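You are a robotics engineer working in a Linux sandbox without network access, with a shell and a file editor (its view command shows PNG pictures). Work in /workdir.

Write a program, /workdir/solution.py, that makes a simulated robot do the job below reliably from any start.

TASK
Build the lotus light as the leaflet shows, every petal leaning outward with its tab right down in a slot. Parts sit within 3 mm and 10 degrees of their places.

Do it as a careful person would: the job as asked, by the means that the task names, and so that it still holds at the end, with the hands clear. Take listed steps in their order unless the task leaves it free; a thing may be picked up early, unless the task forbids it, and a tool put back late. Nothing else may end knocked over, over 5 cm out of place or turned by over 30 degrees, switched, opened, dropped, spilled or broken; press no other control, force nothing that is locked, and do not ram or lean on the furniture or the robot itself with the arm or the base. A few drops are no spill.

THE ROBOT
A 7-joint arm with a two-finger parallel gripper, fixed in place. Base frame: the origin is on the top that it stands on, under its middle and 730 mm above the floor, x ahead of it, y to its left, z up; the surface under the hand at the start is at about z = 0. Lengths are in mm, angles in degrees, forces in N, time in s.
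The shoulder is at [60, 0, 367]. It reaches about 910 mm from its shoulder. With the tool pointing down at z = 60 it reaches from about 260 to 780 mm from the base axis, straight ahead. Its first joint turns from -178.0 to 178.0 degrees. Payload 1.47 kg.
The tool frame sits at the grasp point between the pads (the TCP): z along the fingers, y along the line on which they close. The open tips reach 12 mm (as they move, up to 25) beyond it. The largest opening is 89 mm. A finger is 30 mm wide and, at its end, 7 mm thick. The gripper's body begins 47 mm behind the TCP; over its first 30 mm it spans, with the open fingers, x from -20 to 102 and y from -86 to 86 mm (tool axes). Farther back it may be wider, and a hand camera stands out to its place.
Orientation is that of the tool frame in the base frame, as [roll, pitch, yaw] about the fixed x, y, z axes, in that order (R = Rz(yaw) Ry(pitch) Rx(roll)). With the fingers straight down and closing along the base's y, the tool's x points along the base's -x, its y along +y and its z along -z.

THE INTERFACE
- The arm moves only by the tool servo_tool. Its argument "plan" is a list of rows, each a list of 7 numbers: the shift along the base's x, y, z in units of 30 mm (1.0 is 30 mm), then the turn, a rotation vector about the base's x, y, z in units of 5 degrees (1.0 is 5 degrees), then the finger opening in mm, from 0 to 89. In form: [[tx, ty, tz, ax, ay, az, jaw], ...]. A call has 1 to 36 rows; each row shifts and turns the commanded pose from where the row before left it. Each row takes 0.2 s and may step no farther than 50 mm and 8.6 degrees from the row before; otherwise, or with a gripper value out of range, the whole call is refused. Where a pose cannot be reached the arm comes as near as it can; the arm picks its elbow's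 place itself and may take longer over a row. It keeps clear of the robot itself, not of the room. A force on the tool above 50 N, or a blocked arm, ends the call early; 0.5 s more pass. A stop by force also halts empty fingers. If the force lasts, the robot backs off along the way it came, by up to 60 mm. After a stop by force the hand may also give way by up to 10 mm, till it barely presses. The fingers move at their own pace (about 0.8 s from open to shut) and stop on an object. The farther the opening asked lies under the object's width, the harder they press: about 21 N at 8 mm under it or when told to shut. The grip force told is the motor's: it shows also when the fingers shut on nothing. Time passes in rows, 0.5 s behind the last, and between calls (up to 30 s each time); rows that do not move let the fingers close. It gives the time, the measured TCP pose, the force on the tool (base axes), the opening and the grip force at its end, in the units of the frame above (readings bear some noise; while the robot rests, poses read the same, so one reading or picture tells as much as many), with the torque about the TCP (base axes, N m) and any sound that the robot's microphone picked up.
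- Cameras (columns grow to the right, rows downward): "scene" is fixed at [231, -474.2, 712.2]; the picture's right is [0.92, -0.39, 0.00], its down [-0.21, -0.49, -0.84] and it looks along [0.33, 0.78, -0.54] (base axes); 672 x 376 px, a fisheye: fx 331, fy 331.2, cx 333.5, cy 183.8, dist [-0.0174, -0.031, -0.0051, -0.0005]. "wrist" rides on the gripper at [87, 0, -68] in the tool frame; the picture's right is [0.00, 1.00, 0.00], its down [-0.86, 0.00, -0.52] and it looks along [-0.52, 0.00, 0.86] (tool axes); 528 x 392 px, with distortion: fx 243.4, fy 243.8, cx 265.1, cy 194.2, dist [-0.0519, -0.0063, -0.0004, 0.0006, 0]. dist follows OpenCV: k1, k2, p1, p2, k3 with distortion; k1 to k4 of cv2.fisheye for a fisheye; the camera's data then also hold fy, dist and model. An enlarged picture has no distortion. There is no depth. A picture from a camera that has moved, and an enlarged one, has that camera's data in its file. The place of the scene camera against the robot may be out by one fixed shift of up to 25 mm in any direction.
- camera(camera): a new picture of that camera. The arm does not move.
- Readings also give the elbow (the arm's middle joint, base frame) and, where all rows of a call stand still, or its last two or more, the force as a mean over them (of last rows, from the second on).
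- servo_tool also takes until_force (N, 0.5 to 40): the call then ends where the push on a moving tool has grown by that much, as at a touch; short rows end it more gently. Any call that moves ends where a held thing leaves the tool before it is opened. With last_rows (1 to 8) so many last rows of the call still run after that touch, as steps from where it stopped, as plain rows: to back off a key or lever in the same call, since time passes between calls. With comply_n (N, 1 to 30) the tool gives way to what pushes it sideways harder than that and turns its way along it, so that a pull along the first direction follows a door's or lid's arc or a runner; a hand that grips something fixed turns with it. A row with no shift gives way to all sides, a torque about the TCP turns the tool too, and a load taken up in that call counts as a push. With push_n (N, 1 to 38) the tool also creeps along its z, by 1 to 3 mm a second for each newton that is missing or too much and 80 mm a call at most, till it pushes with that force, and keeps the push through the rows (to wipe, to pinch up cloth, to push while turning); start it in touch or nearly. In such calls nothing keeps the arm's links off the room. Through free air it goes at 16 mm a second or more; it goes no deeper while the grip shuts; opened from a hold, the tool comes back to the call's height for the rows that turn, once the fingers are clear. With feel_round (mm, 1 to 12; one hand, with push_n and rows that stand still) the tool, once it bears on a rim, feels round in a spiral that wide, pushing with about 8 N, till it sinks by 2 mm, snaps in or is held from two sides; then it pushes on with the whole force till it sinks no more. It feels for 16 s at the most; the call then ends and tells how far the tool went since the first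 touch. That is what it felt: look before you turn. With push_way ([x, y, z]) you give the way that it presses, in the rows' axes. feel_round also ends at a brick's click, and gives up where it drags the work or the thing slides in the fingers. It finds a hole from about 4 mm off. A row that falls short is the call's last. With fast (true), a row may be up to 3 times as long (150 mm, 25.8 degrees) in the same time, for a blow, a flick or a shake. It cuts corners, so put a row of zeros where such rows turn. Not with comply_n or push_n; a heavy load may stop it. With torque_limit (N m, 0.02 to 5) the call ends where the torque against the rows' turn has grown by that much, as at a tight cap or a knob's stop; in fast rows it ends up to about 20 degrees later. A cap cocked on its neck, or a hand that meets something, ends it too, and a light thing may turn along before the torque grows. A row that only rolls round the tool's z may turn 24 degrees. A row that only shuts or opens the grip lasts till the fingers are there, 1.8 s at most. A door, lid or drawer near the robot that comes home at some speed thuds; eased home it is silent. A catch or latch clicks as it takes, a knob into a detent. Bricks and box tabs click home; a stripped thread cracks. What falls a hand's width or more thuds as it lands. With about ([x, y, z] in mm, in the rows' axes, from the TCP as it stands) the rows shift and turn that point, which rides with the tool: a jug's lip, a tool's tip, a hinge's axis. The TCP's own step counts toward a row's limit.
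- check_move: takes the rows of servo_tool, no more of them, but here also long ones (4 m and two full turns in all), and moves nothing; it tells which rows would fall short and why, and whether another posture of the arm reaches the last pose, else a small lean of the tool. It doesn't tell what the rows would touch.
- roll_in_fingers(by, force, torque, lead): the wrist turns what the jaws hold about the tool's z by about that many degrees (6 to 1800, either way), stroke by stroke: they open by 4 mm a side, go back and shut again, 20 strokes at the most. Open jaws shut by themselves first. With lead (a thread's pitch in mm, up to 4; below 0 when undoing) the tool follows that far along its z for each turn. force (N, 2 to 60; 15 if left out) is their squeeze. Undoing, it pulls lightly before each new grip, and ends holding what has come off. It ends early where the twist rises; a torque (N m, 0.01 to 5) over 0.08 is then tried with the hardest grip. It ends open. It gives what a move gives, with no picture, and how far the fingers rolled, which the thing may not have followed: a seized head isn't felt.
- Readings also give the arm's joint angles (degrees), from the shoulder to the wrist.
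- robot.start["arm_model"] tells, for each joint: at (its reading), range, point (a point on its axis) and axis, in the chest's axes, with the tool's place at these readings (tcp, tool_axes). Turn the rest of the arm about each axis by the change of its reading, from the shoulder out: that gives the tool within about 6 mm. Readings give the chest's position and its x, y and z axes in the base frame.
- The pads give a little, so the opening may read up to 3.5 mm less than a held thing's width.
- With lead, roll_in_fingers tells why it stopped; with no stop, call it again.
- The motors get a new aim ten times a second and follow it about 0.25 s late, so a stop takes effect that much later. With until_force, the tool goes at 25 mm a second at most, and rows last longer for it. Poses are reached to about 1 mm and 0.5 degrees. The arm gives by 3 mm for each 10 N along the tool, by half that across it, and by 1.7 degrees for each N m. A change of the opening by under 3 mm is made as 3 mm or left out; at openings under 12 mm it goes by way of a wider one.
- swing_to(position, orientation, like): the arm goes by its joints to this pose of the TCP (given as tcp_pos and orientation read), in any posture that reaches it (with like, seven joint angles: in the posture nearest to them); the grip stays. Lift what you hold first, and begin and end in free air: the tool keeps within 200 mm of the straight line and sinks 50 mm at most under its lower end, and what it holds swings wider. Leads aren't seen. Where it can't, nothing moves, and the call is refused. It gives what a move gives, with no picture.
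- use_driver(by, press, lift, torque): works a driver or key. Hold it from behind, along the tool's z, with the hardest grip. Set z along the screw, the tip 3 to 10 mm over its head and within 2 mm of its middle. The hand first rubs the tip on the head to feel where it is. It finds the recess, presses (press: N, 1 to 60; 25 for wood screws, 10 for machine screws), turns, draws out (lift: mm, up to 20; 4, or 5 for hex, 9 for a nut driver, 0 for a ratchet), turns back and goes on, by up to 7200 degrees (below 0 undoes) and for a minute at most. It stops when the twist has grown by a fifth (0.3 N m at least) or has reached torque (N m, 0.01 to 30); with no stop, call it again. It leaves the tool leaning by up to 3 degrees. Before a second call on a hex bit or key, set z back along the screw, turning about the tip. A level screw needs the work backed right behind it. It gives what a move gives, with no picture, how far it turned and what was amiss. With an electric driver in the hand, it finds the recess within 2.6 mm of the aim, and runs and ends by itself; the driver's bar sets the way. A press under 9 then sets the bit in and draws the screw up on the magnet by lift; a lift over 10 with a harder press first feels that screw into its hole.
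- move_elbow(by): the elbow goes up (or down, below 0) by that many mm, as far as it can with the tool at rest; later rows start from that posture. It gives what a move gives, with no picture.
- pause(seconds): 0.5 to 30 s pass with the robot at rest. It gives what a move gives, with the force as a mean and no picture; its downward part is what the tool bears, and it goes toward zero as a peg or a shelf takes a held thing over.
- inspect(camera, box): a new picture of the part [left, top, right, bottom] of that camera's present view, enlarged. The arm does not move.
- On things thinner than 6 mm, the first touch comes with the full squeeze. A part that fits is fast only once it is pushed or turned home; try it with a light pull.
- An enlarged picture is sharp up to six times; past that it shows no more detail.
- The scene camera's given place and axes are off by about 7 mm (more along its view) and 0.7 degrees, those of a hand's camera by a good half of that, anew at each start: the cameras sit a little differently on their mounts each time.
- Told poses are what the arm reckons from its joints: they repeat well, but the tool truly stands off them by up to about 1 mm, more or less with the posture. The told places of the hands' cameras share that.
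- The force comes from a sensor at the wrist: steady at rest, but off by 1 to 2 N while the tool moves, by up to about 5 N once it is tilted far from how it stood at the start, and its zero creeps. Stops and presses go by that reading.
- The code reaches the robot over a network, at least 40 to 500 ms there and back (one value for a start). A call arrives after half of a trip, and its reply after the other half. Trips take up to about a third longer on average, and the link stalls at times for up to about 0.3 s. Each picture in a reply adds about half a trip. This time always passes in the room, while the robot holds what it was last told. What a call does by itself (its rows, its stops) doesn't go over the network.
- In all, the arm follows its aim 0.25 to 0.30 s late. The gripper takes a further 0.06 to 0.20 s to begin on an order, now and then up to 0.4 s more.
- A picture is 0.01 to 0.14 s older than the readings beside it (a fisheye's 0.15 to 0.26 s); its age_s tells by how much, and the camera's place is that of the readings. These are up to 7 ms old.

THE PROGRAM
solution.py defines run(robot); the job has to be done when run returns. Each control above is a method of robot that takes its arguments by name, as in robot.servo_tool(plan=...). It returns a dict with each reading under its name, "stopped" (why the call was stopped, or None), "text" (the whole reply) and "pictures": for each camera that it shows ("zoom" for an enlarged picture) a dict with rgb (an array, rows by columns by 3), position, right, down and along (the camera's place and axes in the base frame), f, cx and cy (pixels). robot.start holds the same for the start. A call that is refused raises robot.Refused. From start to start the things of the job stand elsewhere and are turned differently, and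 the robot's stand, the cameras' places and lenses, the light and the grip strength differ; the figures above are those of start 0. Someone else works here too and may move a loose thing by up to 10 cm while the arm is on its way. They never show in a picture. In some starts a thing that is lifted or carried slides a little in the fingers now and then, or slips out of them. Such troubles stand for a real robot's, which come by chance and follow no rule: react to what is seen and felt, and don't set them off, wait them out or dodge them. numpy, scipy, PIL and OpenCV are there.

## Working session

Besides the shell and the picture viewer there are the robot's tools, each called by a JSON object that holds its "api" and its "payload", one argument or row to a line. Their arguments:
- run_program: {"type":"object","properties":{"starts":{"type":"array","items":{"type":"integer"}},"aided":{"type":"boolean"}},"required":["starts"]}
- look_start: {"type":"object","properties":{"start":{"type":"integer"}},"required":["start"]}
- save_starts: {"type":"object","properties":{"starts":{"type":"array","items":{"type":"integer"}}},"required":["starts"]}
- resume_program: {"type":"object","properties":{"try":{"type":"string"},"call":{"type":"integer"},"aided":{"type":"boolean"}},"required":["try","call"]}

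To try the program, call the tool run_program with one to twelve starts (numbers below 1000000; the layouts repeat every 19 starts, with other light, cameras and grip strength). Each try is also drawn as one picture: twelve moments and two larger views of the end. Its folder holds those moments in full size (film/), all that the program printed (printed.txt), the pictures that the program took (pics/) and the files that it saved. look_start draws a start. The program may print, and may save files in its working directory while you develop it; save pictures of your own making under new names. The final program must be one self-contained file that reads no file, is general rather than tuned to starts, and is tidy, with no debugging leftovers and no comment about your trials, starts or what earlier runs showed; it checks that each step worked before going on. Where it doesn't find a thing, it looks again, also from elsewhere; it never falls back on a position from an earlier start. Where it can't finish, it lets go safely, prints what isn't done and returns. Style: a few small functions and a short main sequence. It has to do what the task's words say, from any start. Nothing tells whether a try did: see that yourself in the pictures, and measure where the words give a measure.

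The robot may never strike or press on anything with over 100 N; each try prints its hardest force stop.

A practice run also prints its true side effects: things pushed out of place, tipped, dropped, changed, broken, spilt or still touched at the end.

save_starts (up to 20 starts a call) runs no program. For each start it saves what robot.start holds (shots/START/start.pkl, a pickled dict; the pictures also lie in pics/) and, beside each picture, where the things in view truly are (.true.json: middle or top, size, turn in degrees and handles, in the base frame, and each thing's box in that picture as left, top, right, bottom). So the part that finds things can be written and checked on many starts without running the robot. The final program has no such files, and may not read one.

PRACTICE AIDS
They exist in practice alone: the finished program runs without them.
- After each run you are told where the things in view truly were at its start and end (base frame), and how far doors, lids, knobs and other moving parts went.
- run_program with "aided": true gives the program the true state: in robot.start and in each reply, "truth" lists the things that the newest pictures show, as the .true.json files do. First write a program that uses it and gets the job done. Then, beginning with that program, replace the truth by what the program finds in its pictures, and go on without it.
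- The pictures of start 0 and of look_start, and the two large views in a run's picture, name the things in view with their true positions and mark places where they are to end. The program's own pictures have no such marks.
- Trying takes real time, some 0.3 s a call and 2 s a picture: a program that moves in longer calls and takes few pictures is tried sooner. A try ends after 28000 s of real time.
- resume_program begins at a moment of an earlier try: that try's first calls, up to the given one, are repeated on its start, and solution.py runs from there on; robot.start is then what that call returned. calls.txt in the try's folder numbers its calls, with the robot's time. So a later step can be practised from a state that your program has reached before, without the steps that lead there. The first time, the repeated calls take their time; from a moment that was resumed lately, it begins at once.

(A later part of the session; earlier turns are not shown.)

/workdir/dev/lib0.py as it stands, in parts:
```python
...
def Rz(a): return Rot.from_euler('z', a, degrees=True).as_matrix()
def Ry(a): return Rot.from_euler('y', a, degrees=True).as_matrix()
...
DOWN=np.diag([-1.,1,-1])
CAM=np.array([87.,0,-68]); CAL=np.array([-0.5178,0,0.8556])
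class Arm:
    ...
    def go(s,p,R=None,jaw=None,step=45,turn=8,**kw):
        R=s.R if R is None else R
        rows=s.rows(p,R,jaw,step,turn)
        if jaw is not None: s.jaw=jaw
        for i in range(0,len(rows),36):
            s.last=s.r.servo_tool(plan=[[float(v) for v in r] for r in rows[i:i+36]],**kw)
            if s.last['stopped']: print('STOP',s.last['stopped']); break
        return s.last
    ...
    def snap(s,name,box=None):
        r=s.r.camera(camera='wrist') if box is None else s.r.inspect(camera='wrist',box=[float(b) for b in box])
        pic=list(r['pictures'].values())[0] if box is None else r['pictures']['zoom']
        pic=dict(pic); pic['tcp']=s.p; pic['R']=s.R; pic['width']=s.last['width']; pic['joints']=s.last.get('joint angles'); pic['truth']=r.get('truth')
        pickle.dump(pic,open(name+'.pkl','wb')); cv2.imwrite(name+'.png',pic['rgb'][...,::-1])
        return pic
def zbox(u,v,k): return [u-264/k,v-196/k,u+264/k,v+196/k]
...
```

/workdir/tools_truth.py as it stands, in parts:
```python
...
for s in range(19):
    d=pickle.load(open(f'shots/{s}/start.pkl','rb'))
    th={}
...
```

```bash
cd /workdir; cat > dev/mont2.py <<'E'
import sys
from PIL import Image,ImageDraw
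out,n,sc=sys.argv[1],int(sys.argv[2]),float(sys.argv[3]); fs=sys.argv[4:]
ims=[Image.open(f).convert('RGB') for f in fs]; ims=[i.resize((int(i.width*sc),int(i.height*sc)),Image.LANCZOS) for i in ims]
w=max(i.width for i in ims);h=max(i.height for i in ims)
m=Image.new('RGB',(w*n,h*((len(ims)+n-1)//n))); d=ImageDraw.Draw(m)
for k,i in enumerate(ims):
    m.paste(i,(w*(k%n),h*(k//n))); d.text((w*(k%n)+3,h*(k//n)+3),fs[k].replace('runs/','')[-40:],fill=(255,255,0))
m.save(out); print(m.size)
E
python3 dev/mont2.py /tmp/a.png 6 0.6 runs/005_*/l*_p*.png; python3 dev/mont2.py /tmp/b.png 6 0.6 runs/006_*/l*_p*.png;  python3 dev/mont2.py /tmp/c.png 6 0.6 runs/00[56]_*/l*_w*.png
```

```text
(1896, 705)
(1896, 1645)
(1896, 1410)
```

View /tmp/a.png

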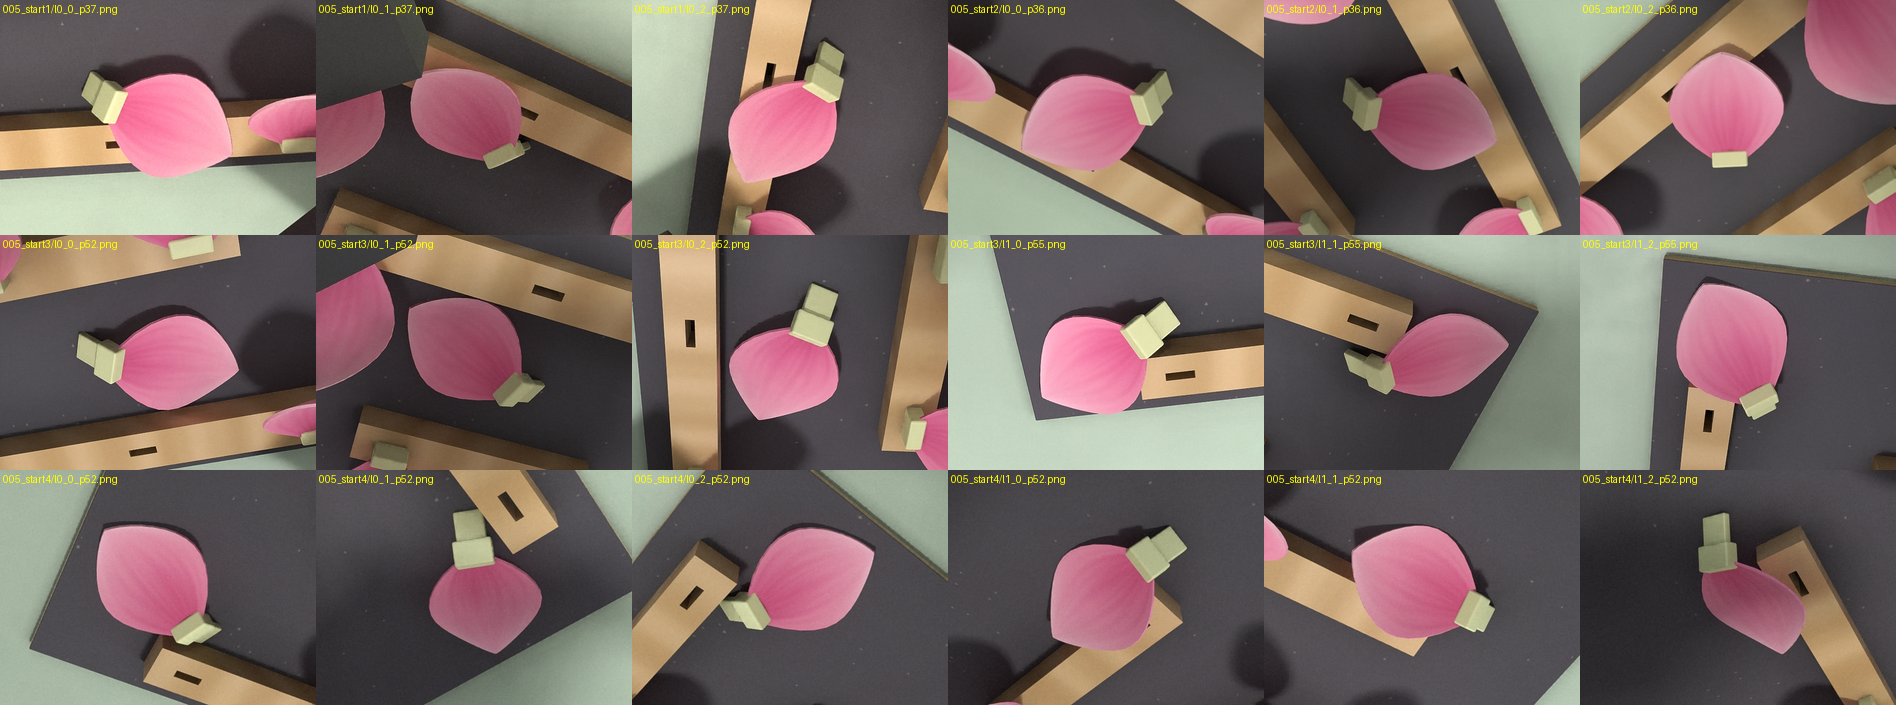

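View /tmp/b.png

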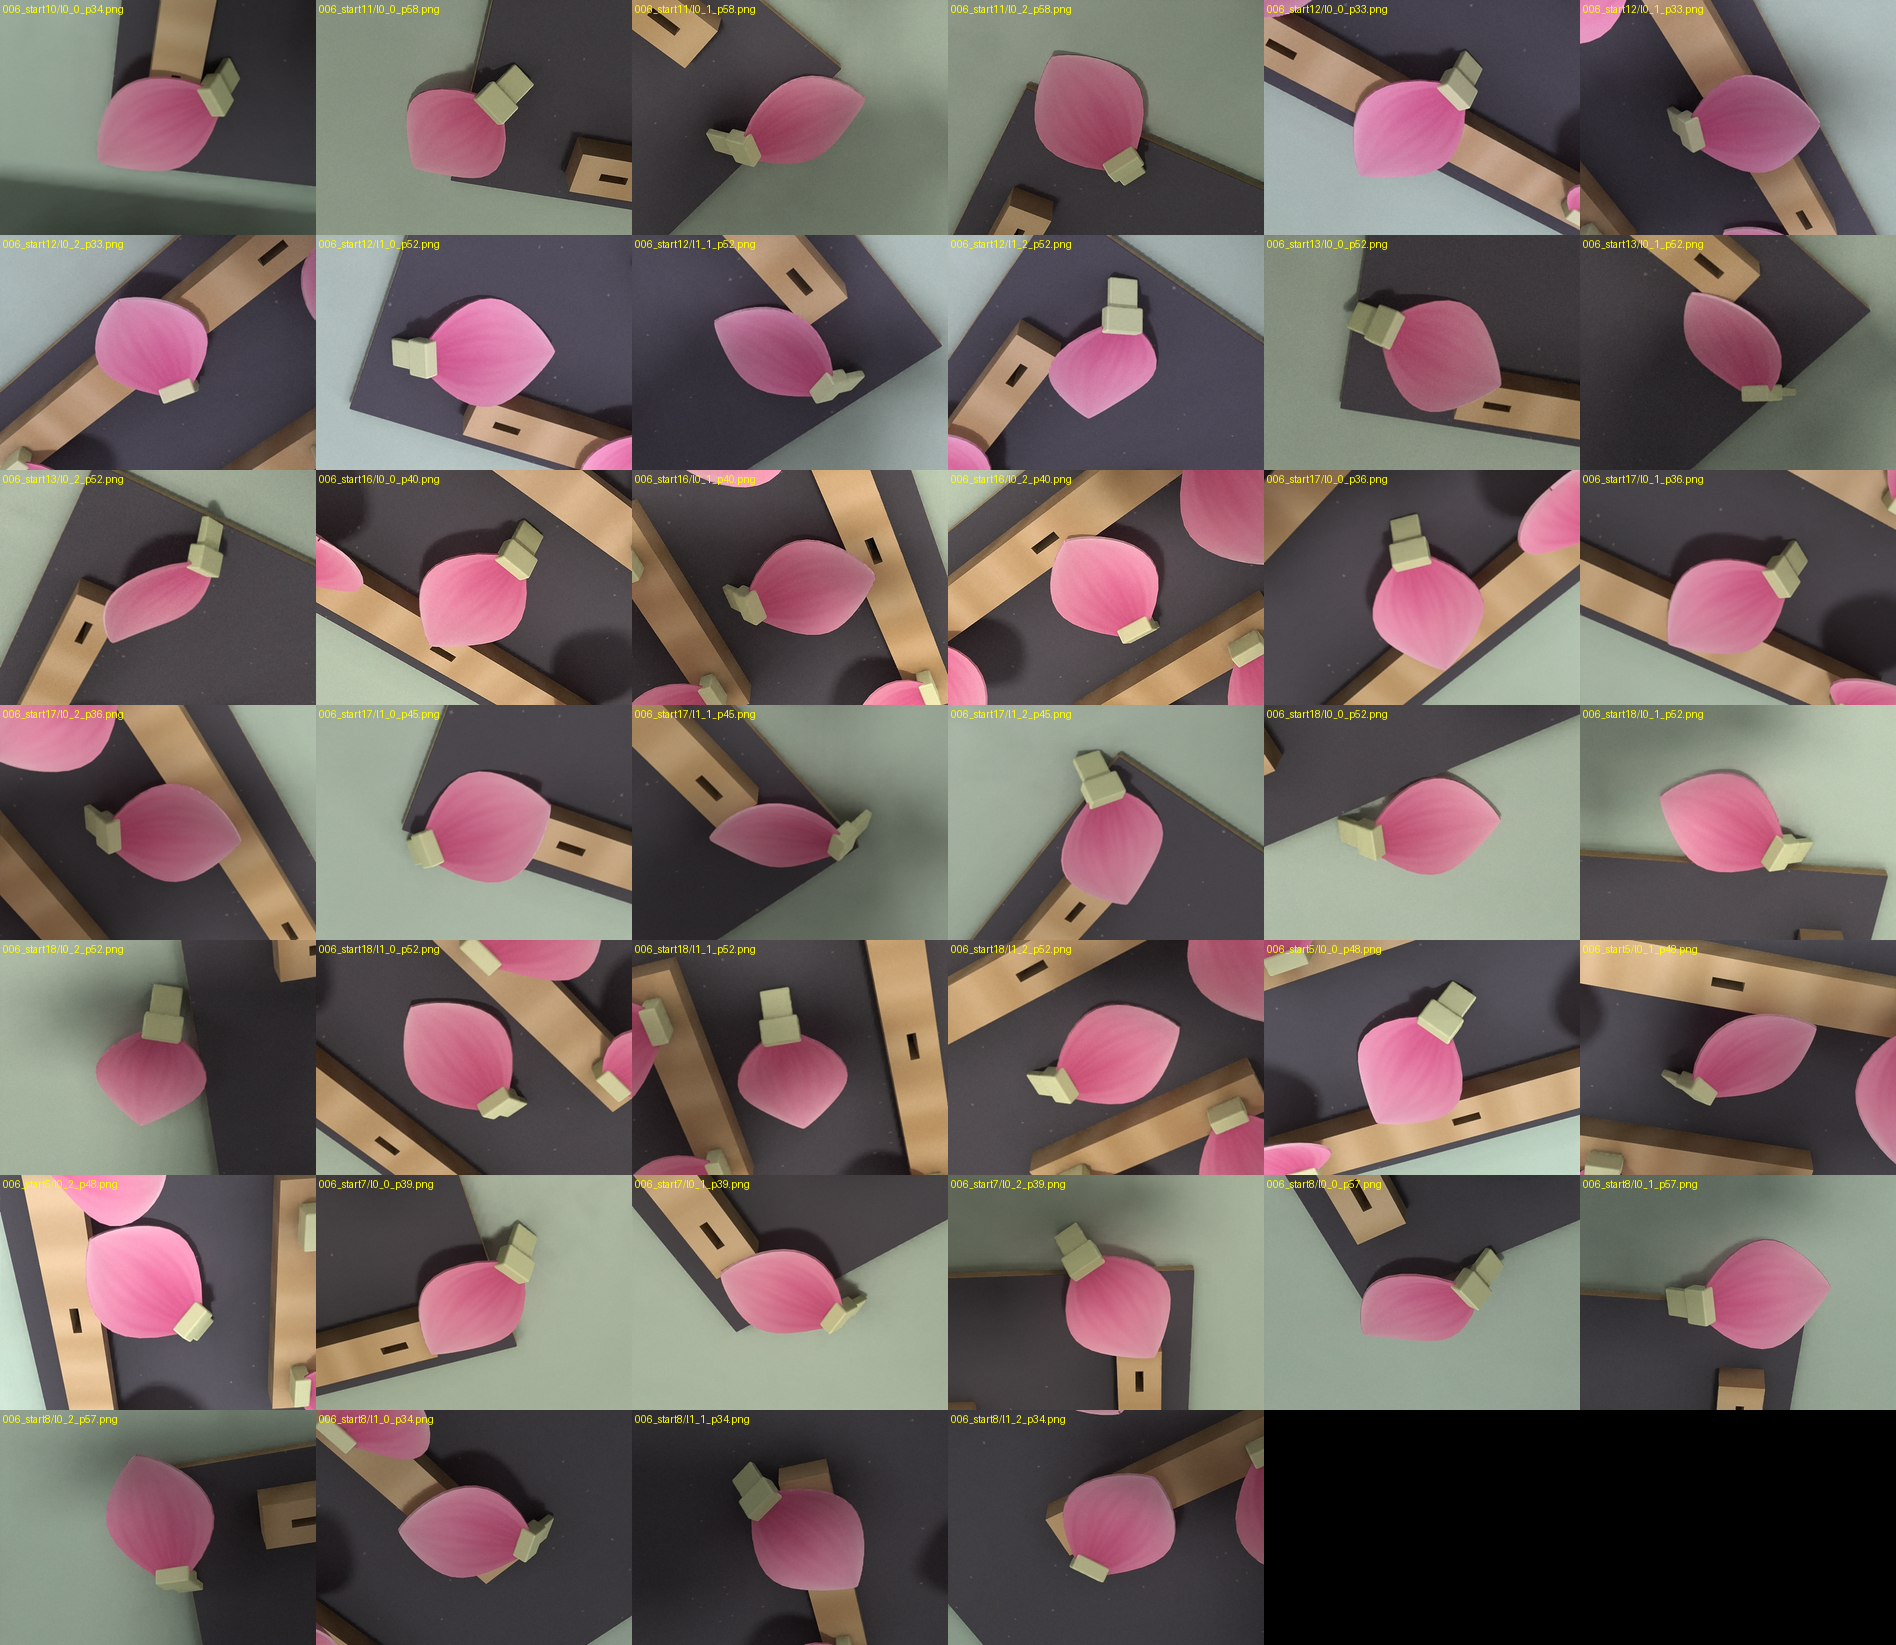

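View /tmp/c.png

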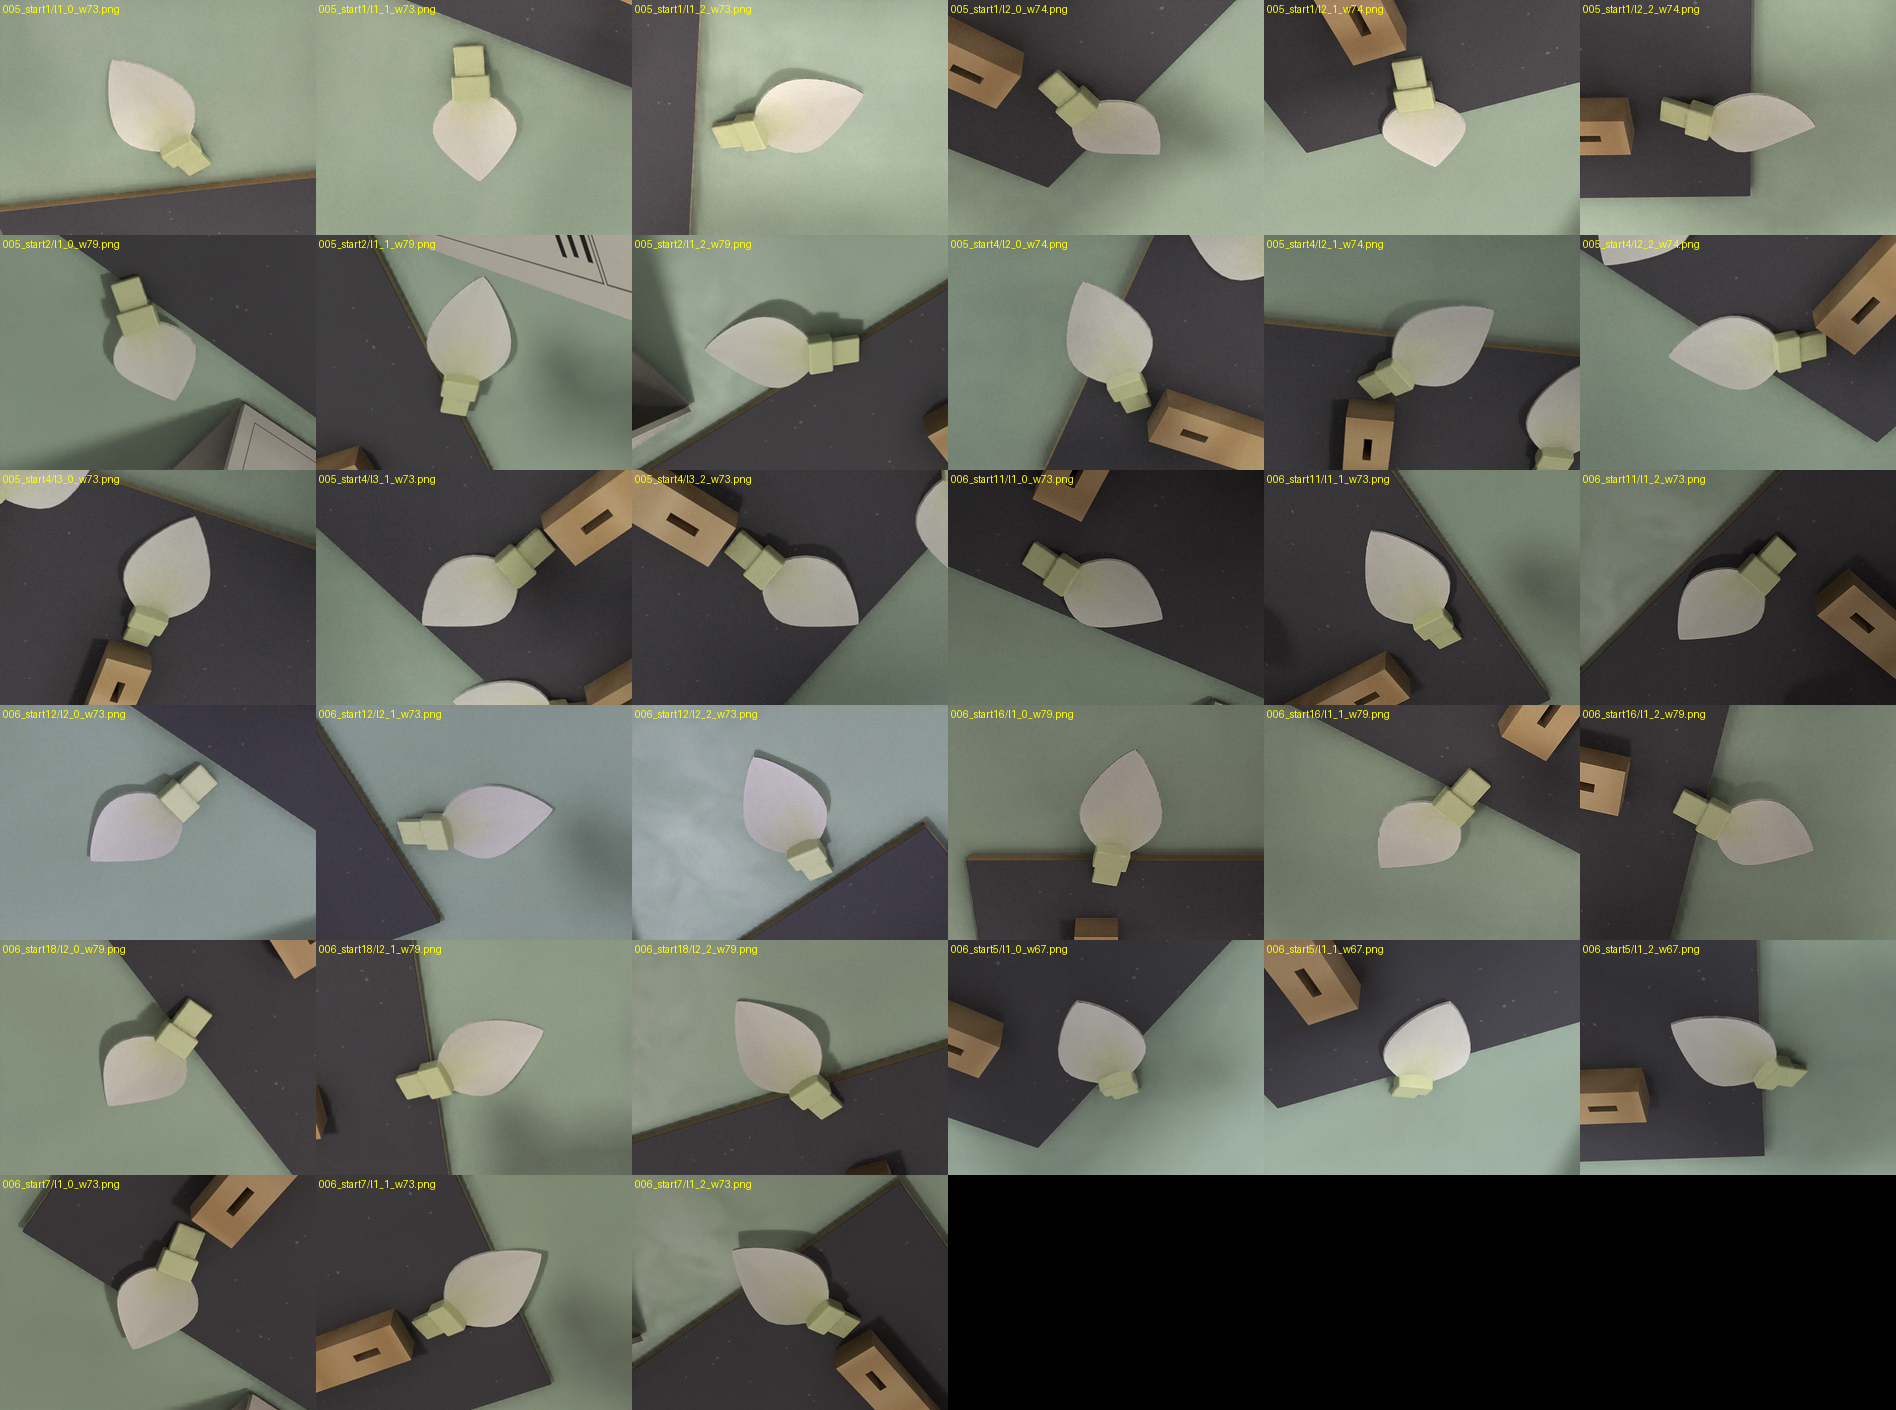

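View /workdir/runs/006_start11/film.png

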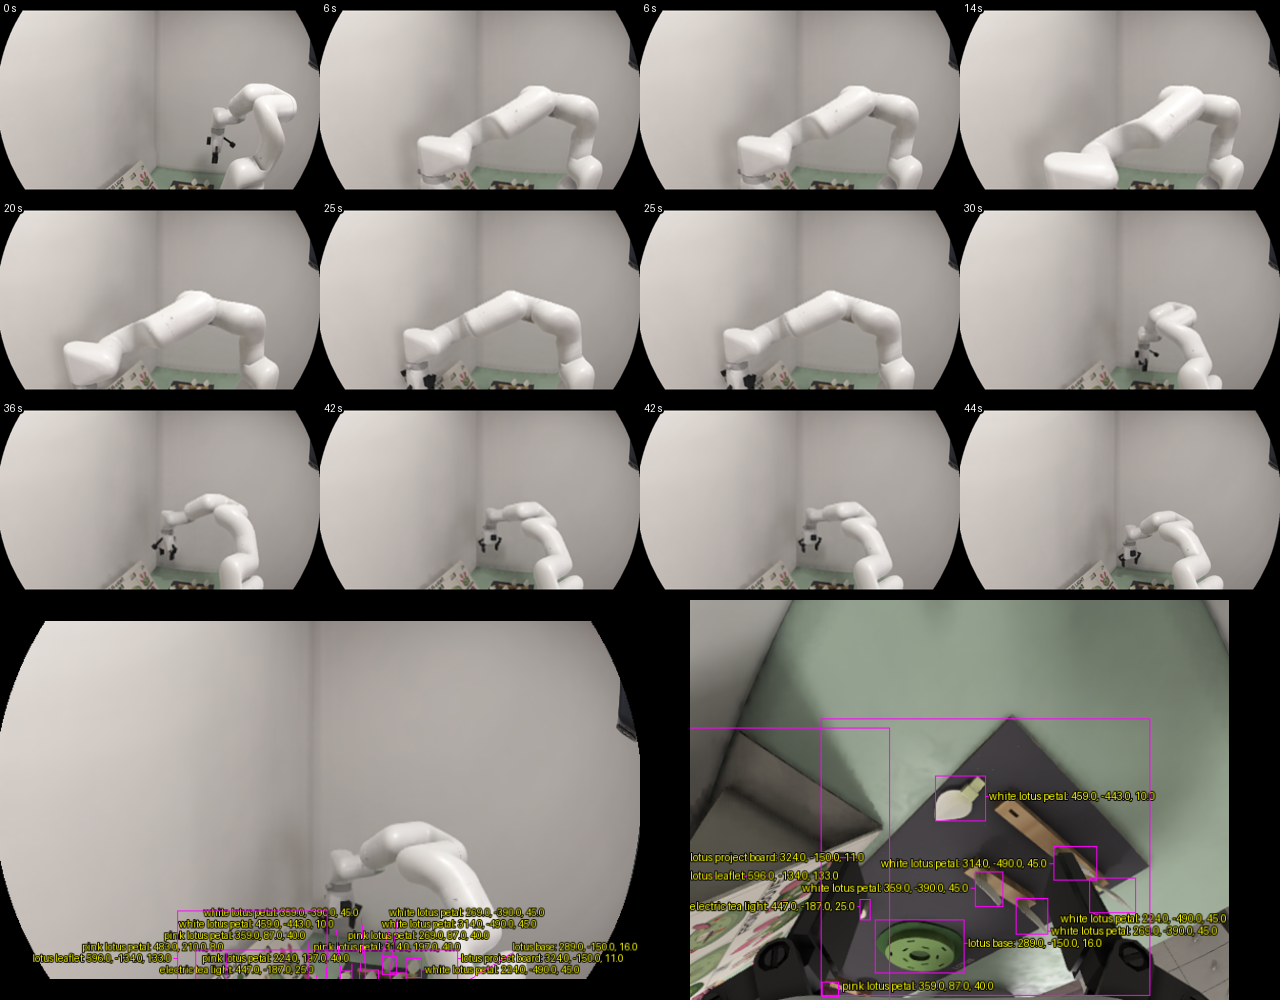

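```bash
cd /workdir; cat > dev/cam.py <<'E'
import numpy as np, cv2, pickle, json
def proj(c,P):
    P=np.asarray(P,float); sh=P.shape[:-1]; d=P.reshape(-1,3)-c['position']
    x=np.c_[d@c['right'],d@c['down'],d@c['along']]; z=np.maximum(x[:,2],1e-3); a,b=x[:,0]/z,x[:,1]/z
    if 'dist' in c:
        k=c['dist']; r2=a*a+b*b
        if c['model']=='fisheye':
            r=np.sqrt(r2)+1e-9; t=np.arctan(r); g=t*(1+k[0]*t**2+k[1]*t**4+k[2]*t**6+k[3]*t**8)/r; a,b=a*g,b*g
        else:
            g=1+k[0]*r2+k[1]*r2*r2; g[r2>3]=10; a,b=a*g+2*k[2]*a*b+k[3]*(r2+2*a*a),b*g+k[2]*(r2+2*b*b)+2*k[3]*a*b
    return np.c_[a*c['f']+c['cx'],b*c.get('fy',c['f'])+c['cy']].reshape(*sh,2)
E
python3 - <<'E'
import sys; sys.path.insert(0,'dev')
from cam import *; from lib0 import *
B={0:(289,-50,0),1:(452,-43,45),3:(452,-43,45),4:(240,169,45),5:(289,-350,0),7:(289,0,0),9:(289,-100,0),10:(289,-350,0),15:(289,-100,0),14:(289,-150,0),2:(289,-50,0),12:(275,134,45)}
ims=[]
for s,cam,z in ((0,'wrist',0),(4,'wrist',0),(7,'wrist',0),(10,'wrist',0),(15,'wrist',0),(5,'scene',0),(9,'scene',0),(4,'scene',100),(2,'scene',100)):
    c=pickle.load(open(f'shots/{s}/start.pkl','rb'))['pictures'][cam]
    X,Y=np.meshgrid(np.arange(600,-500,-2.),np.arange(700,-700,-2.),indexing='ij')
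    P=np.stack([X,Y,X*0+z],-1)
    if z==0: P=P@Rz(B[s][2]).T+[B[s][0],B[s][1],0]
    uv=proj(c,P).astype(np.float32); im=cv2.remap(c['rgb'],uv[...,0],uv[...,1],cv2.INTER_LINEAR)[...,::-1].copy()
    for x in range(-400,600,100): cv2.line(im,(0,(600-x)//2),(700,(600-x)//2),(0,255,255) if x else (0,0,255),1); cv2.putText(im,str(x),(0,(600-x)//2),0,.4,(255,0,0))
    for y in range(-600,700,100): cv2.line(im,((700-y)//2,0),((700-y)//2,550),(0,255,255) if y else (0,0,255),1); cv2.putText(im,str(y),((700-y)//2,12),0,.4,(255,0,0))
    ims.append(im)
cv2.imwrite('/tmp/a.png',np.vstack([np.hstack(ims[i:i+3]) for i in (0,3,6)]))
E
```

```text
(no output)
```

View /tmp/a.png

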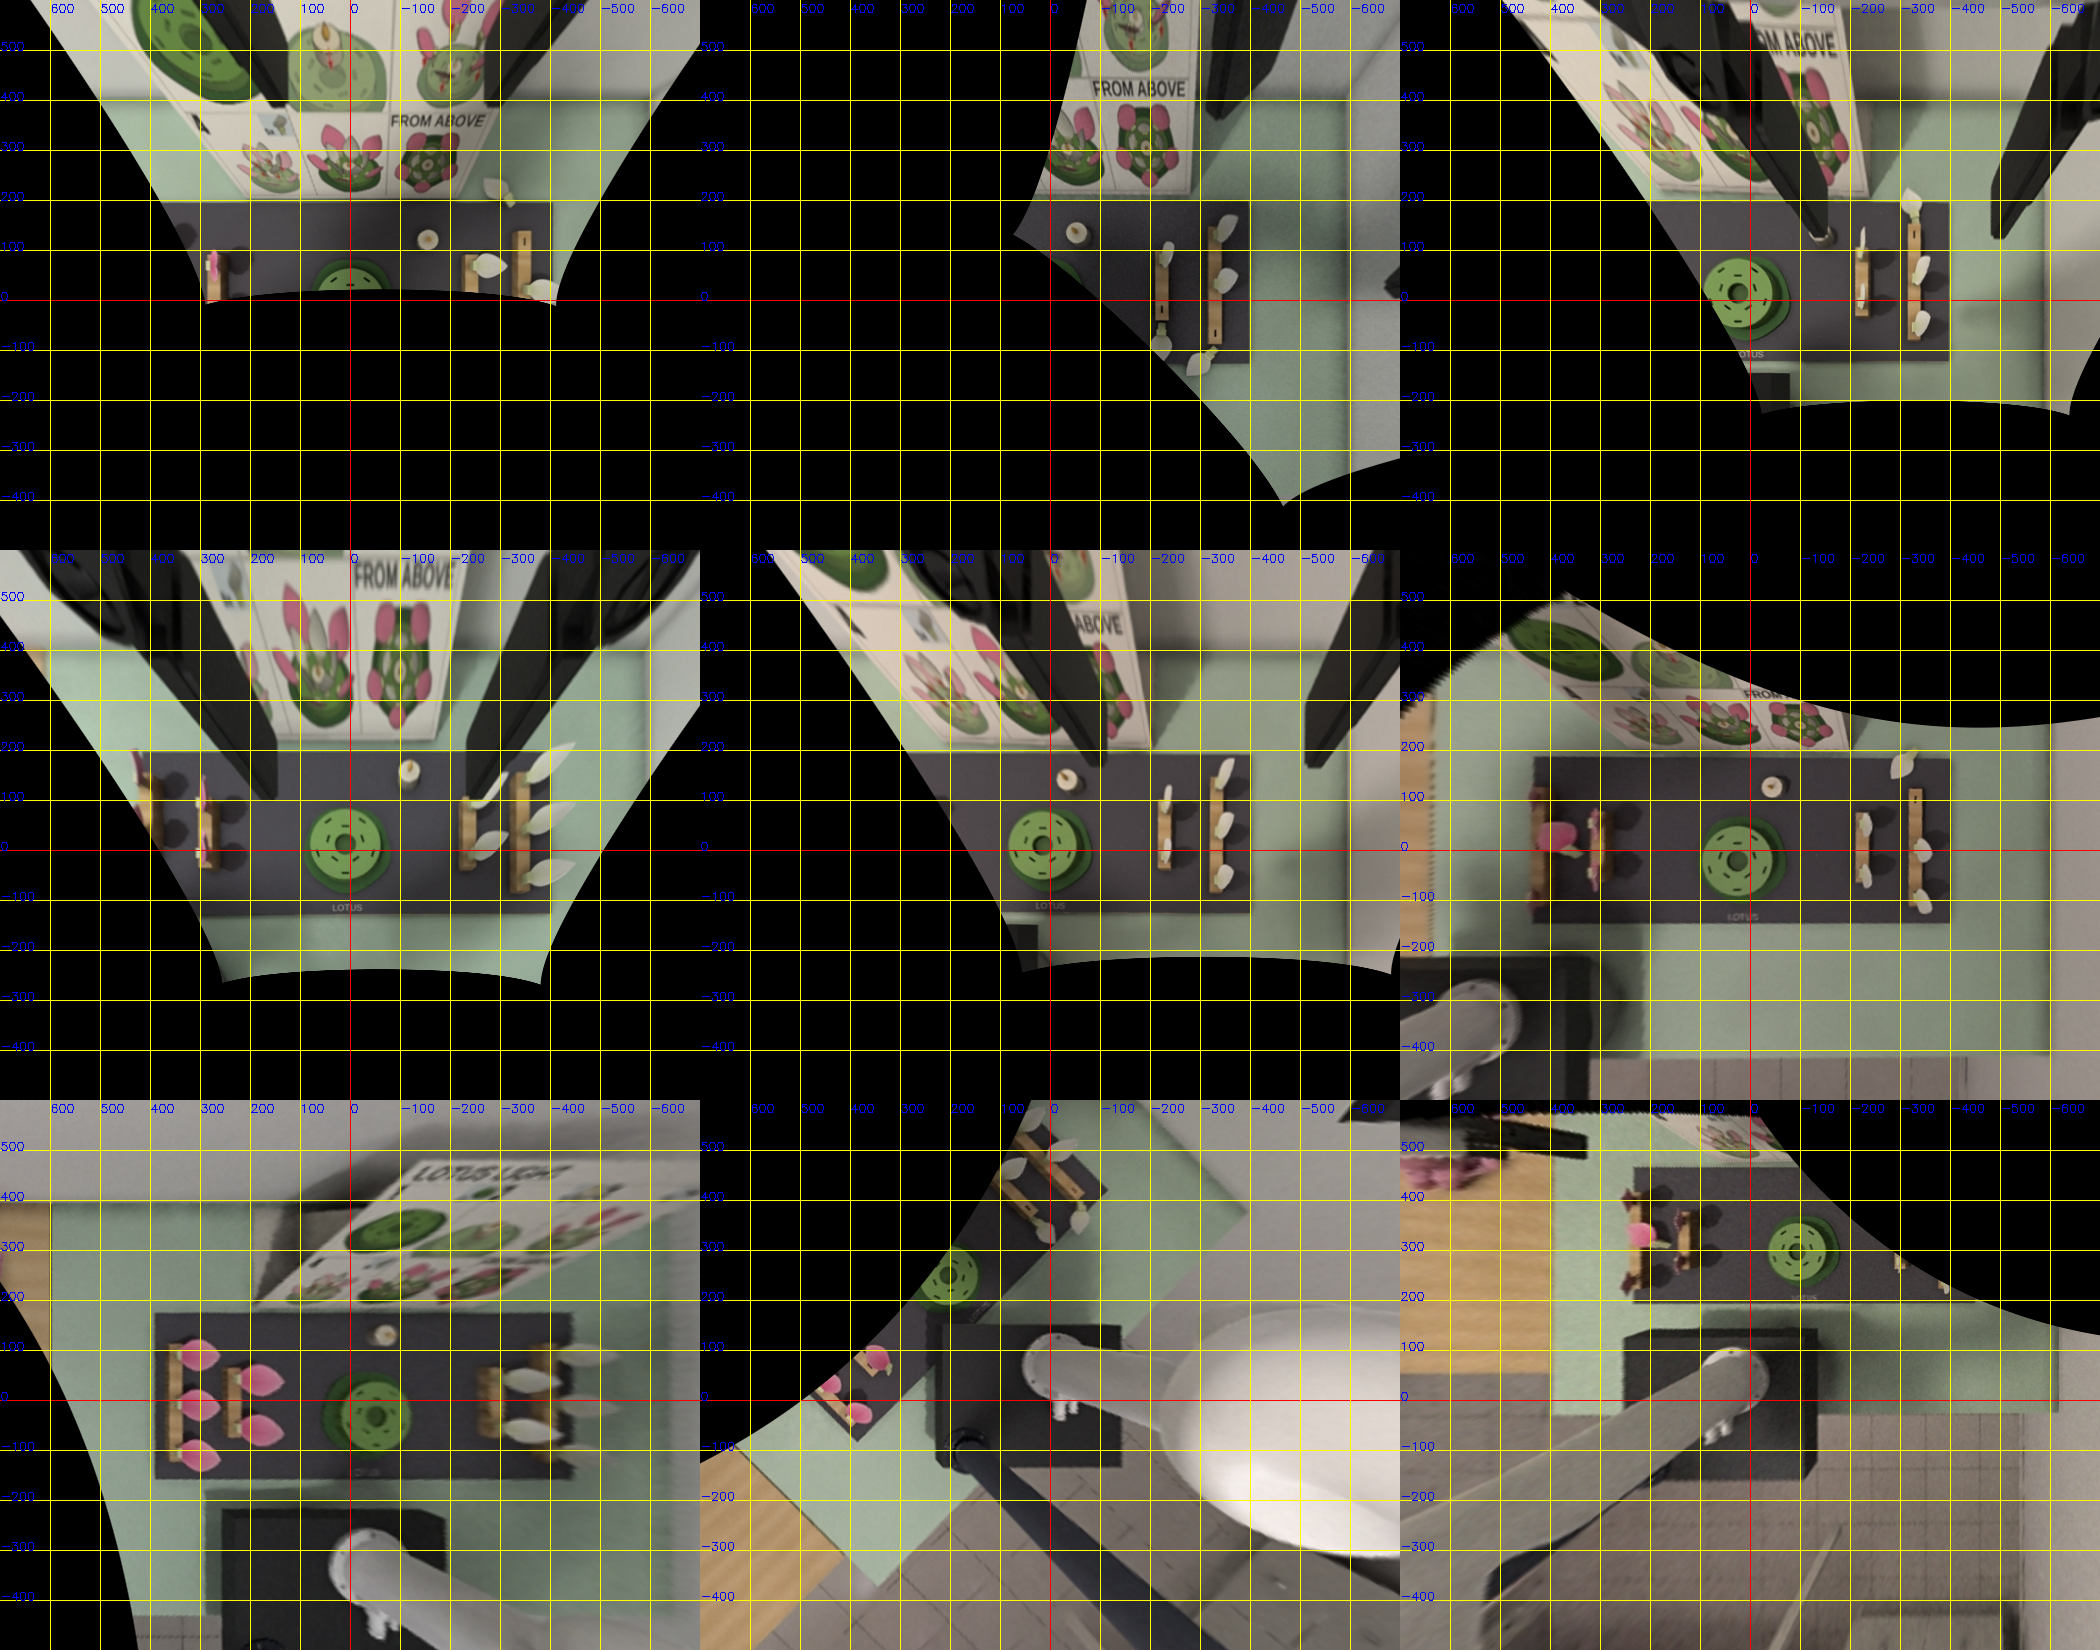

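```bash
cd /workdir; cat > dev/lib1.py <<'E'
def rodrigues(ax,ang):
    K=np.array([[0,-ax[2],ax[1]],[ax[2],0,-ax[0]],[-ax[1],ax[0],0]])
    return np.eye(3)+np.sin(ang)[:,None,None]*K+(1-np.cos(ang))[:,None,None]*(K@K)
class BK(Kin):
    def fkb(s,q):
        n=len(q); R=np.tile(np.eye(3),(n,1,1)); t=np.zeros((n,3)); P=[];A=[]
        for i in range(7):
            P.append(R@s.pt[i]+t); A.append(R@s.ax[i])
            R=R@rodrigues(s.ax[i],np.radians(q[:,i]-s.q0[i])); t=P[-1]-R@s.pt[i]
        return R@s.tcp+t,R@s.Rt,np.stack(P,1),np.stack(A,1)
    def ikb(s,p,R,q):
        for _ in range(40):
            p0,R0,P,A=s.fkb(q)
            e=np.c_[(p-p0)/300,Rot.from_matrix(R@R0.transpose(0,2,1)).as_rotvec()]
            J=np.concatenate([np.cross(A,p0[:,None]-P)/300,A],2)
            d=(J@np.linalg.solve(J.transpose(0,2,1)@J+1e-3*np.eye(6),e[...,None]))[...,0]
            d*=np.minimum(1,0.6/(np.abs(d).max(1,keepdims=True)+1e-9))
            q=q+np.degrees(d); q[:,[4,6]]=(q[:,[4,6]]+180)%360-180; q[:,:4]=np.clip(q[:,:4],s.lim[:4,0]+5,s.lim[:4,1]-5)
        ok=(np.linalg.norm(e,axis=1)<2e-3)&(q>s.lim[:,0]+8).all(1)&(q<s.lim[:,1]-8).all(1)
        return q[ok]
    def best(s,p,R,qn):
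        az=np.degrees(np.arctan2(p[1],p[0]-60))
        S=np.array([[az-0.7*j3,10,j3,120,j5,60,j7] for j3 in (-50,-25,0,25,50) for j5 in (-60,0,60) for j7 in (-120,0,120)],float)
        q=s.ikb(p,R,S)
        if not len(q): return None
        P=s.fkb(q)[2]; pole=np.linalg.norm(P[:,2:4,:2]-[-90,180],axis=2).min(1)
        c=np.abs(q[:,2])+0.3*np.abs(q[:,4])+0.1*np.abs(q-qn).sum(1)+10*np.maximum(0,160-pole)
        return q[np.argmin(c)]
def sw(a,p,R,q):
    a.last=a.r.swing_to(position=[float(v) for v in p],orientation=[float(v) for v in Rot.from_matrix(R).as_euler('xyz',degrees=True)],like=[float(v) for v in q])
    if a.last['stopped']: print('STOP',a.last['stopped'])
def visit(a,k,p,R,up=200):
    p=np.array(p,float); hi=np.array([p[0],p[1],max(p[2],up)])
    if a.p[2]<up-5: a.go([*a.p[:2],up])
    q=k.best(hi,R,np.array(a.last['joint angles']))
    if q is None: print('no ik',p.round()); return False
    try: sw(a,hi,R,q)
    except a.r.Refused as e: print('refused',p.round(),e); return False
    print('swing',a.last['t'],q.round(1),(np.array(a.last['joint angles'])-q).round(1),(a.p-hi).round(1))
    if hi[2]>p[2]+1:
        r=a.go(p,R); print('  down',(np.array(a.last['joint angles'])-q).round(1),(a.p-p).round(1),[l for l in r['text'].split('\n') if 'reach' in l])
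    return True
E
cat dev/lib0.py dev/lib1.py > solution.py; cat >> solution.py <<'E'
def run(robot):
    a=Arm(robot); k=BK(robot.start)
    for nm,c,dist,zm,views in (('b',[289,-100,26],215,2.4,[(0,0),(0,25),(50,10),(100,0),(150,15),(-150,10),(-100,0),(-50,-10),(180,30),(-90,-20)]),
        ('p',[359,137,48],205,4.5,[(0,0),(0,25),(45,0),(90,-20),(90,25),(140,0),(180,-30),(-135,-15),(-90,-35),(-90,10),(-45,-30)]),
        ('w',[359,-340,52],215,4.5,[(0,-10),(0,25),(45,0),(90,-25),(90,20),(180,-30),(-135,-15),(-90,-35),(-90,10),(-45,-30)]),
        ('t',[440,-120,20],200,6,[(0,0),(0,28),(90,-25),(-90,-25)])):
        for i,(yaw,pit) in enumerate(views):
            R=Rz(yaw)@Ry(pit)@DOWN; p=np.array(c)-R@(CAL*dist+CAM)
            if visit(a,k,p,R):
                a.last=robot.pause(seconds=0.5)
                a.snap(f'{nm}{i}',zbox(265,185,zm))
E
```

```text
(no output)
```

{"api": "run_program", "payload": {
  "starts": [9]
}}

```text
start 9: the program ran to its end; ended at 249 s after 165 calls; force stops 0; side effects: none; picture: runs/007_start9/film.png
truly, at the start (base frame, mm): electric tea light middle [440.0, -120.0, 25.0], turned -164.0 degrees; pink lotus petal middle [224.0, 247.0, 40.0], turned -90.0 degrees; pink lotus petal middle [314.0, 247.0, 40.0], turned -90.0 degrees; pink lotus petal middle [404.0, 247.0, 40.0], turned -90.0 degrees; pink lotus petal middle [269.0, 137.0, 40.0], turned -90.0 degrees; pink lotus petal middle [359.0, 137.0, 40.0], turned -90.0 degrees; white lotus petal middle [224.0, -440.0, 45.0], turned -90.0 degrees; white lotus petal middle [314.0, -440.0, 45.0], turned -90.0 degrees; white lotus petal middle [404.0, -440.0, 45.0], turned -90.0 degrees; white lotus petal middle [269.0, -340.0, 45.0],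 turned -90.0 degrees; white lotus petal middle [359.0, -340.0, 45.0], turned -90.0 degrees; lotus base middle [289.0, -100.0, 16.0], turned -90.0 degrees; lotus project board middle [324.0, -100.0, 11.0], turned -90.0 degrees; lotus leaflet middle [589.0, -100.0, 133.0], turned -90.0 degrees
truly, at the end (base frame, mm): electric tea light middle [440.0, -120.0, 25.0], turned -164.0 degrees; pink lotus petal middle [224.0, 247.0, 40.0], turned -90.0 degrees; pink lotus petal middle [314.0, 247.0, 40.0], turned -90.0 degrees; pink lotus petal middle [404.0, 247.0, 40.0], turned -90.0 degrees; pink lotus petal middle [269.0, 137.0, 40.0], turned -90.0 degrees; pink lotus petal middle [359.0, 137.0, 40.0], turned -90.0 degrees; white lotus petal middle [224.0, -440.0, 45.0], turned -90.0 degrees; white lotus petal middle [314.0, -440.0, 45.0], turned -90.0 degrees; white lotus petal middle [404.0, -440.0, 45.0], turned -90.0 degrees; white lotus petal middle [269.0, -340.0, 45.0], turned -90.0 degrees; white lotus petal middle [359.0, -340.0, 45.0], turned -90.0 degrees; lotus leaflet middle [589.0, -100.0, 133.0], turned -90.0 degrees; lotus project board middle [324.0, -100.0, 11.0], turned -90.0 degrees; lotus base middle [289.0, -100.0, 16.0], turned -90.0 degrees
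 15.1  33.4 112. ] [ 15.8   0.  -15.9   0.1   0.6  -0.2  -0.5] [-0.6  0.1 -0.2]
  down [ 16.2   6.2 -15.2   0.4   5.8  -5.6  -4.8] [ 0.6 -0.6  0.6] []
swing 155.8 [-38.9  23.9  -0.2 106.4 -16.3  70.4 149.3] [-1.  -0.2  1.2  0.3 -0.6 -0.3  0.3] [ 0.2 -0.1 -0.1]
  down [-0.7  3.2  0.5  0.8 -0.5 -3.6  1.1] [-0.4 -0.1  0.9] []
swing 162.5 [-5.180e+01  8.000e+00  1.000e-01  1.301e+02 -0.000e+00  4.190e+01
  8.330e+01] [ 0.8  0.  -0.9 -0.   0.3 -0.1 -0.1] [-0.1 -0.3 -0.3]
  down [ 1.1  3.9 -1.1  1.1  0.4 -4.9 -0.6] [0.4 0.2 0.6] []
swing 168.9 [-60.2  32.3   0.9  92.8  12.3  77.   25.5] [ 0.1 -0.  -0.1  0.1 -0.1 -0.2  0. ] [ 0.3  0.4 -0.6]
  down [ 0.3  4.9 -0.3  1.5  0.7 -6.1 -1.4] [ 0.  -0.8  0.5] []
swing 175.8 [-46.5   0.3   2.  144.2 -34.9  25.2  76. ] [-0.3 -0.1  0.4 -0.   0.1  0.1 -0.1] [0.7 0.5 0.6]
  down [-0.4  5.2 -1.  -0.2 -7.2 -4.3  6.3] [-0.5 -0.6 -0.3] []
swing 183.2 [-34.3  35.1  -0.2  89.3 -16.5  81.4 -28.3] [ 0.3 -0.1 -0.2  0.1 -0.1 -0.2 -0. ] [ 0.5 -0.2  0.1]
  down [ 0.1  5.3 -0.6  1.6 -0.  -6.6  1.9] [-0.4  0.   0.7] []
swing 189.7 [-37.2   9.3   1.  128.4 -20.9  46.6 -66.2] [-0.5 -0.1  0.5  0.3 -0.3 -0.2  0.2] [-0.8  0.1 -0.3]
  down [-0.2  5.5 -0.3  0.7 -2.4 -5.7  2.8] [ 1.  -0.5  0.8] []
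swing 196.2 [-28.3  -7.   -2.9 153.3 -67.5  32.4 -62.7] [-4.9 -0.1  4.8  0.2  0.6 -0.7 -0.5] [0.5 0.3 0.1]
  down [ -5.5  13.9   4.3  -3.3 -17.8  -2.9  19.6] [-0.5 -0.3 -0. ] []
swing 203.6 [ -52.4   11.9    1.5  123.4    7.5   52.7 -145.9] [ 0.9 -0.1 -0.8  0.1 -0.1 -0.1  0.1] [ 0.2  0.3 -0.1]
  down [ 0.7  3.3 -0.7  1.1  1.  -4.5 -1.2] [ 0.3 -1.   0.4] []
swing 210.1 [ -42.9  -12.1  -19.   168.8  -37.9   -7.7 -158.6] [ 0.7 -0.2  0.1  0.4  3.7  0.  -2.9] [-0.  -0.6  0.4]
  down [ -2.4  18.7   9.2   0.7  24.5 -18.7 -17.7] [-0.3  0.3 -0.1] []
swing 222.5 [-17.9  -4.3  -0.4 145.1  -0.   39.2 161.8] [-3.4  0.   3.4 -0.1  0.6  0.2 -0.7] [0.2 0.3 0.2]
  down [ -2.9  12.6   2.8   2.   -1.3 -14.6   1.1] [ 0.4 -0.4  0.5] []
swing 229.0 [ -1.5  23.9 -12.9 107.   -1.7  76.9 166.2] [ 1.   0.  -1.2  0.   0.7 -0.  -0.4] [-0.3 -0.3 -0.1]
  down [  0.8   9.   -0.7   1.6   2.2 -10.1  -0.7] [ 0.4 -0.1 -0. ] []
swing 237.5 [-34.   11.8  -1.  124.7  23.6  60.7  40.3] [ 2.6 -0.2 -2.7  0.2  0.8 -0.1 -0.6] [-0.2 -0.1  0. ]
  down [  2.7  12.4  -1.5   0.7   5.3 -11.3  -6.7] [ 0.  -0.  -0.1] []
swing 245.7 [  1.9  -2.   -0.3 144.  -36.7  45.  -60.4] [-12.8   0.   12.9  -0.1   0.6  -0.1  -0.5] [ 0.7  0.4 -0.1]
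  down [-12.4  16.4   9.7  -1.2 -16.7 -10.1  17. ] [-0.5 -0.6 -0.2] []
```

```bash
cd /workdir; grep -v -e swing -e down runs/007_start9/printed.txt | head; python3 dev/mont2.py /tmp/a.png 4 0.9 runs/007_start9/p?.png runs/007_start9/p10.png runs/007_start9/b0.png; python3 dev/mont2.py /tmp/b.png 4 0.9 runs/007_start9/w?.png runs/007_start9/t?.png
python3 - <<'E'
import pickle,glob,numpy as np
np.set_printoptions(precision=2,suppress=True)
O=[];W=[]
from scipy.spatial.transform import Rotation as Rot
for f in sorted(glob.glob('runs/007_start9/*.pkl')):
    p=pickle.load(open(f,'rb')); O.append(p['R'].T@(p['position']-p['tcp'])); W.append(Rot.from_matrix(p['R'].T@np.c_[p['right'],p['down'],p['along']]).as_matrix())
print(np.mean(O,0),np.std(O,0)); M=Rot.from_matrix(W); m=M.mean(); print(m.as_matrix().round(5).tolist(),(M*m.inv()).as_rotvec(degrees=True).std(0))
E
```

```text
refused [ 252. -100.  139.] it found no way there; nothing moved
refused [289. -37. 127.] it found no way there; nothing moved
 -1.539e+02] [ 2.8 -0.  -2.8  0.  -1.5 -0.   1.3] [-0.2  0.4 -0.3]
  1.583e+02] [-2.1  0.   2.3 -0.2  1.2  0.3 -1. ] [ 0.  -0.4  0.5]
  7.090e+01] [ 0.7  0.  -0.6 -0.1 -0.5  0.   0.4] [0.2 0.1 0.2]
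  1.445e+02] [-5.5  0.2  5.6 -0.1  0.   0.2  0.1] [0.1 0.5 0.6]
  8.330e+01] [ 0.8  0.  -0.9 -0.   0.3 -0.1 -0.1] [-0.1 -0.3 -0.3]
(1900, 1059)
(1900, 1412)
[ 86.51   0.02 -67.71] [0.37 0.42 0.2 ]
[[-0.00083, -0.85582, -0.51728], [1.0, -0.00079, -0.0003], [-0.00015, -0.51728, 0.85582]] [0.04 0.04 0.03]
```

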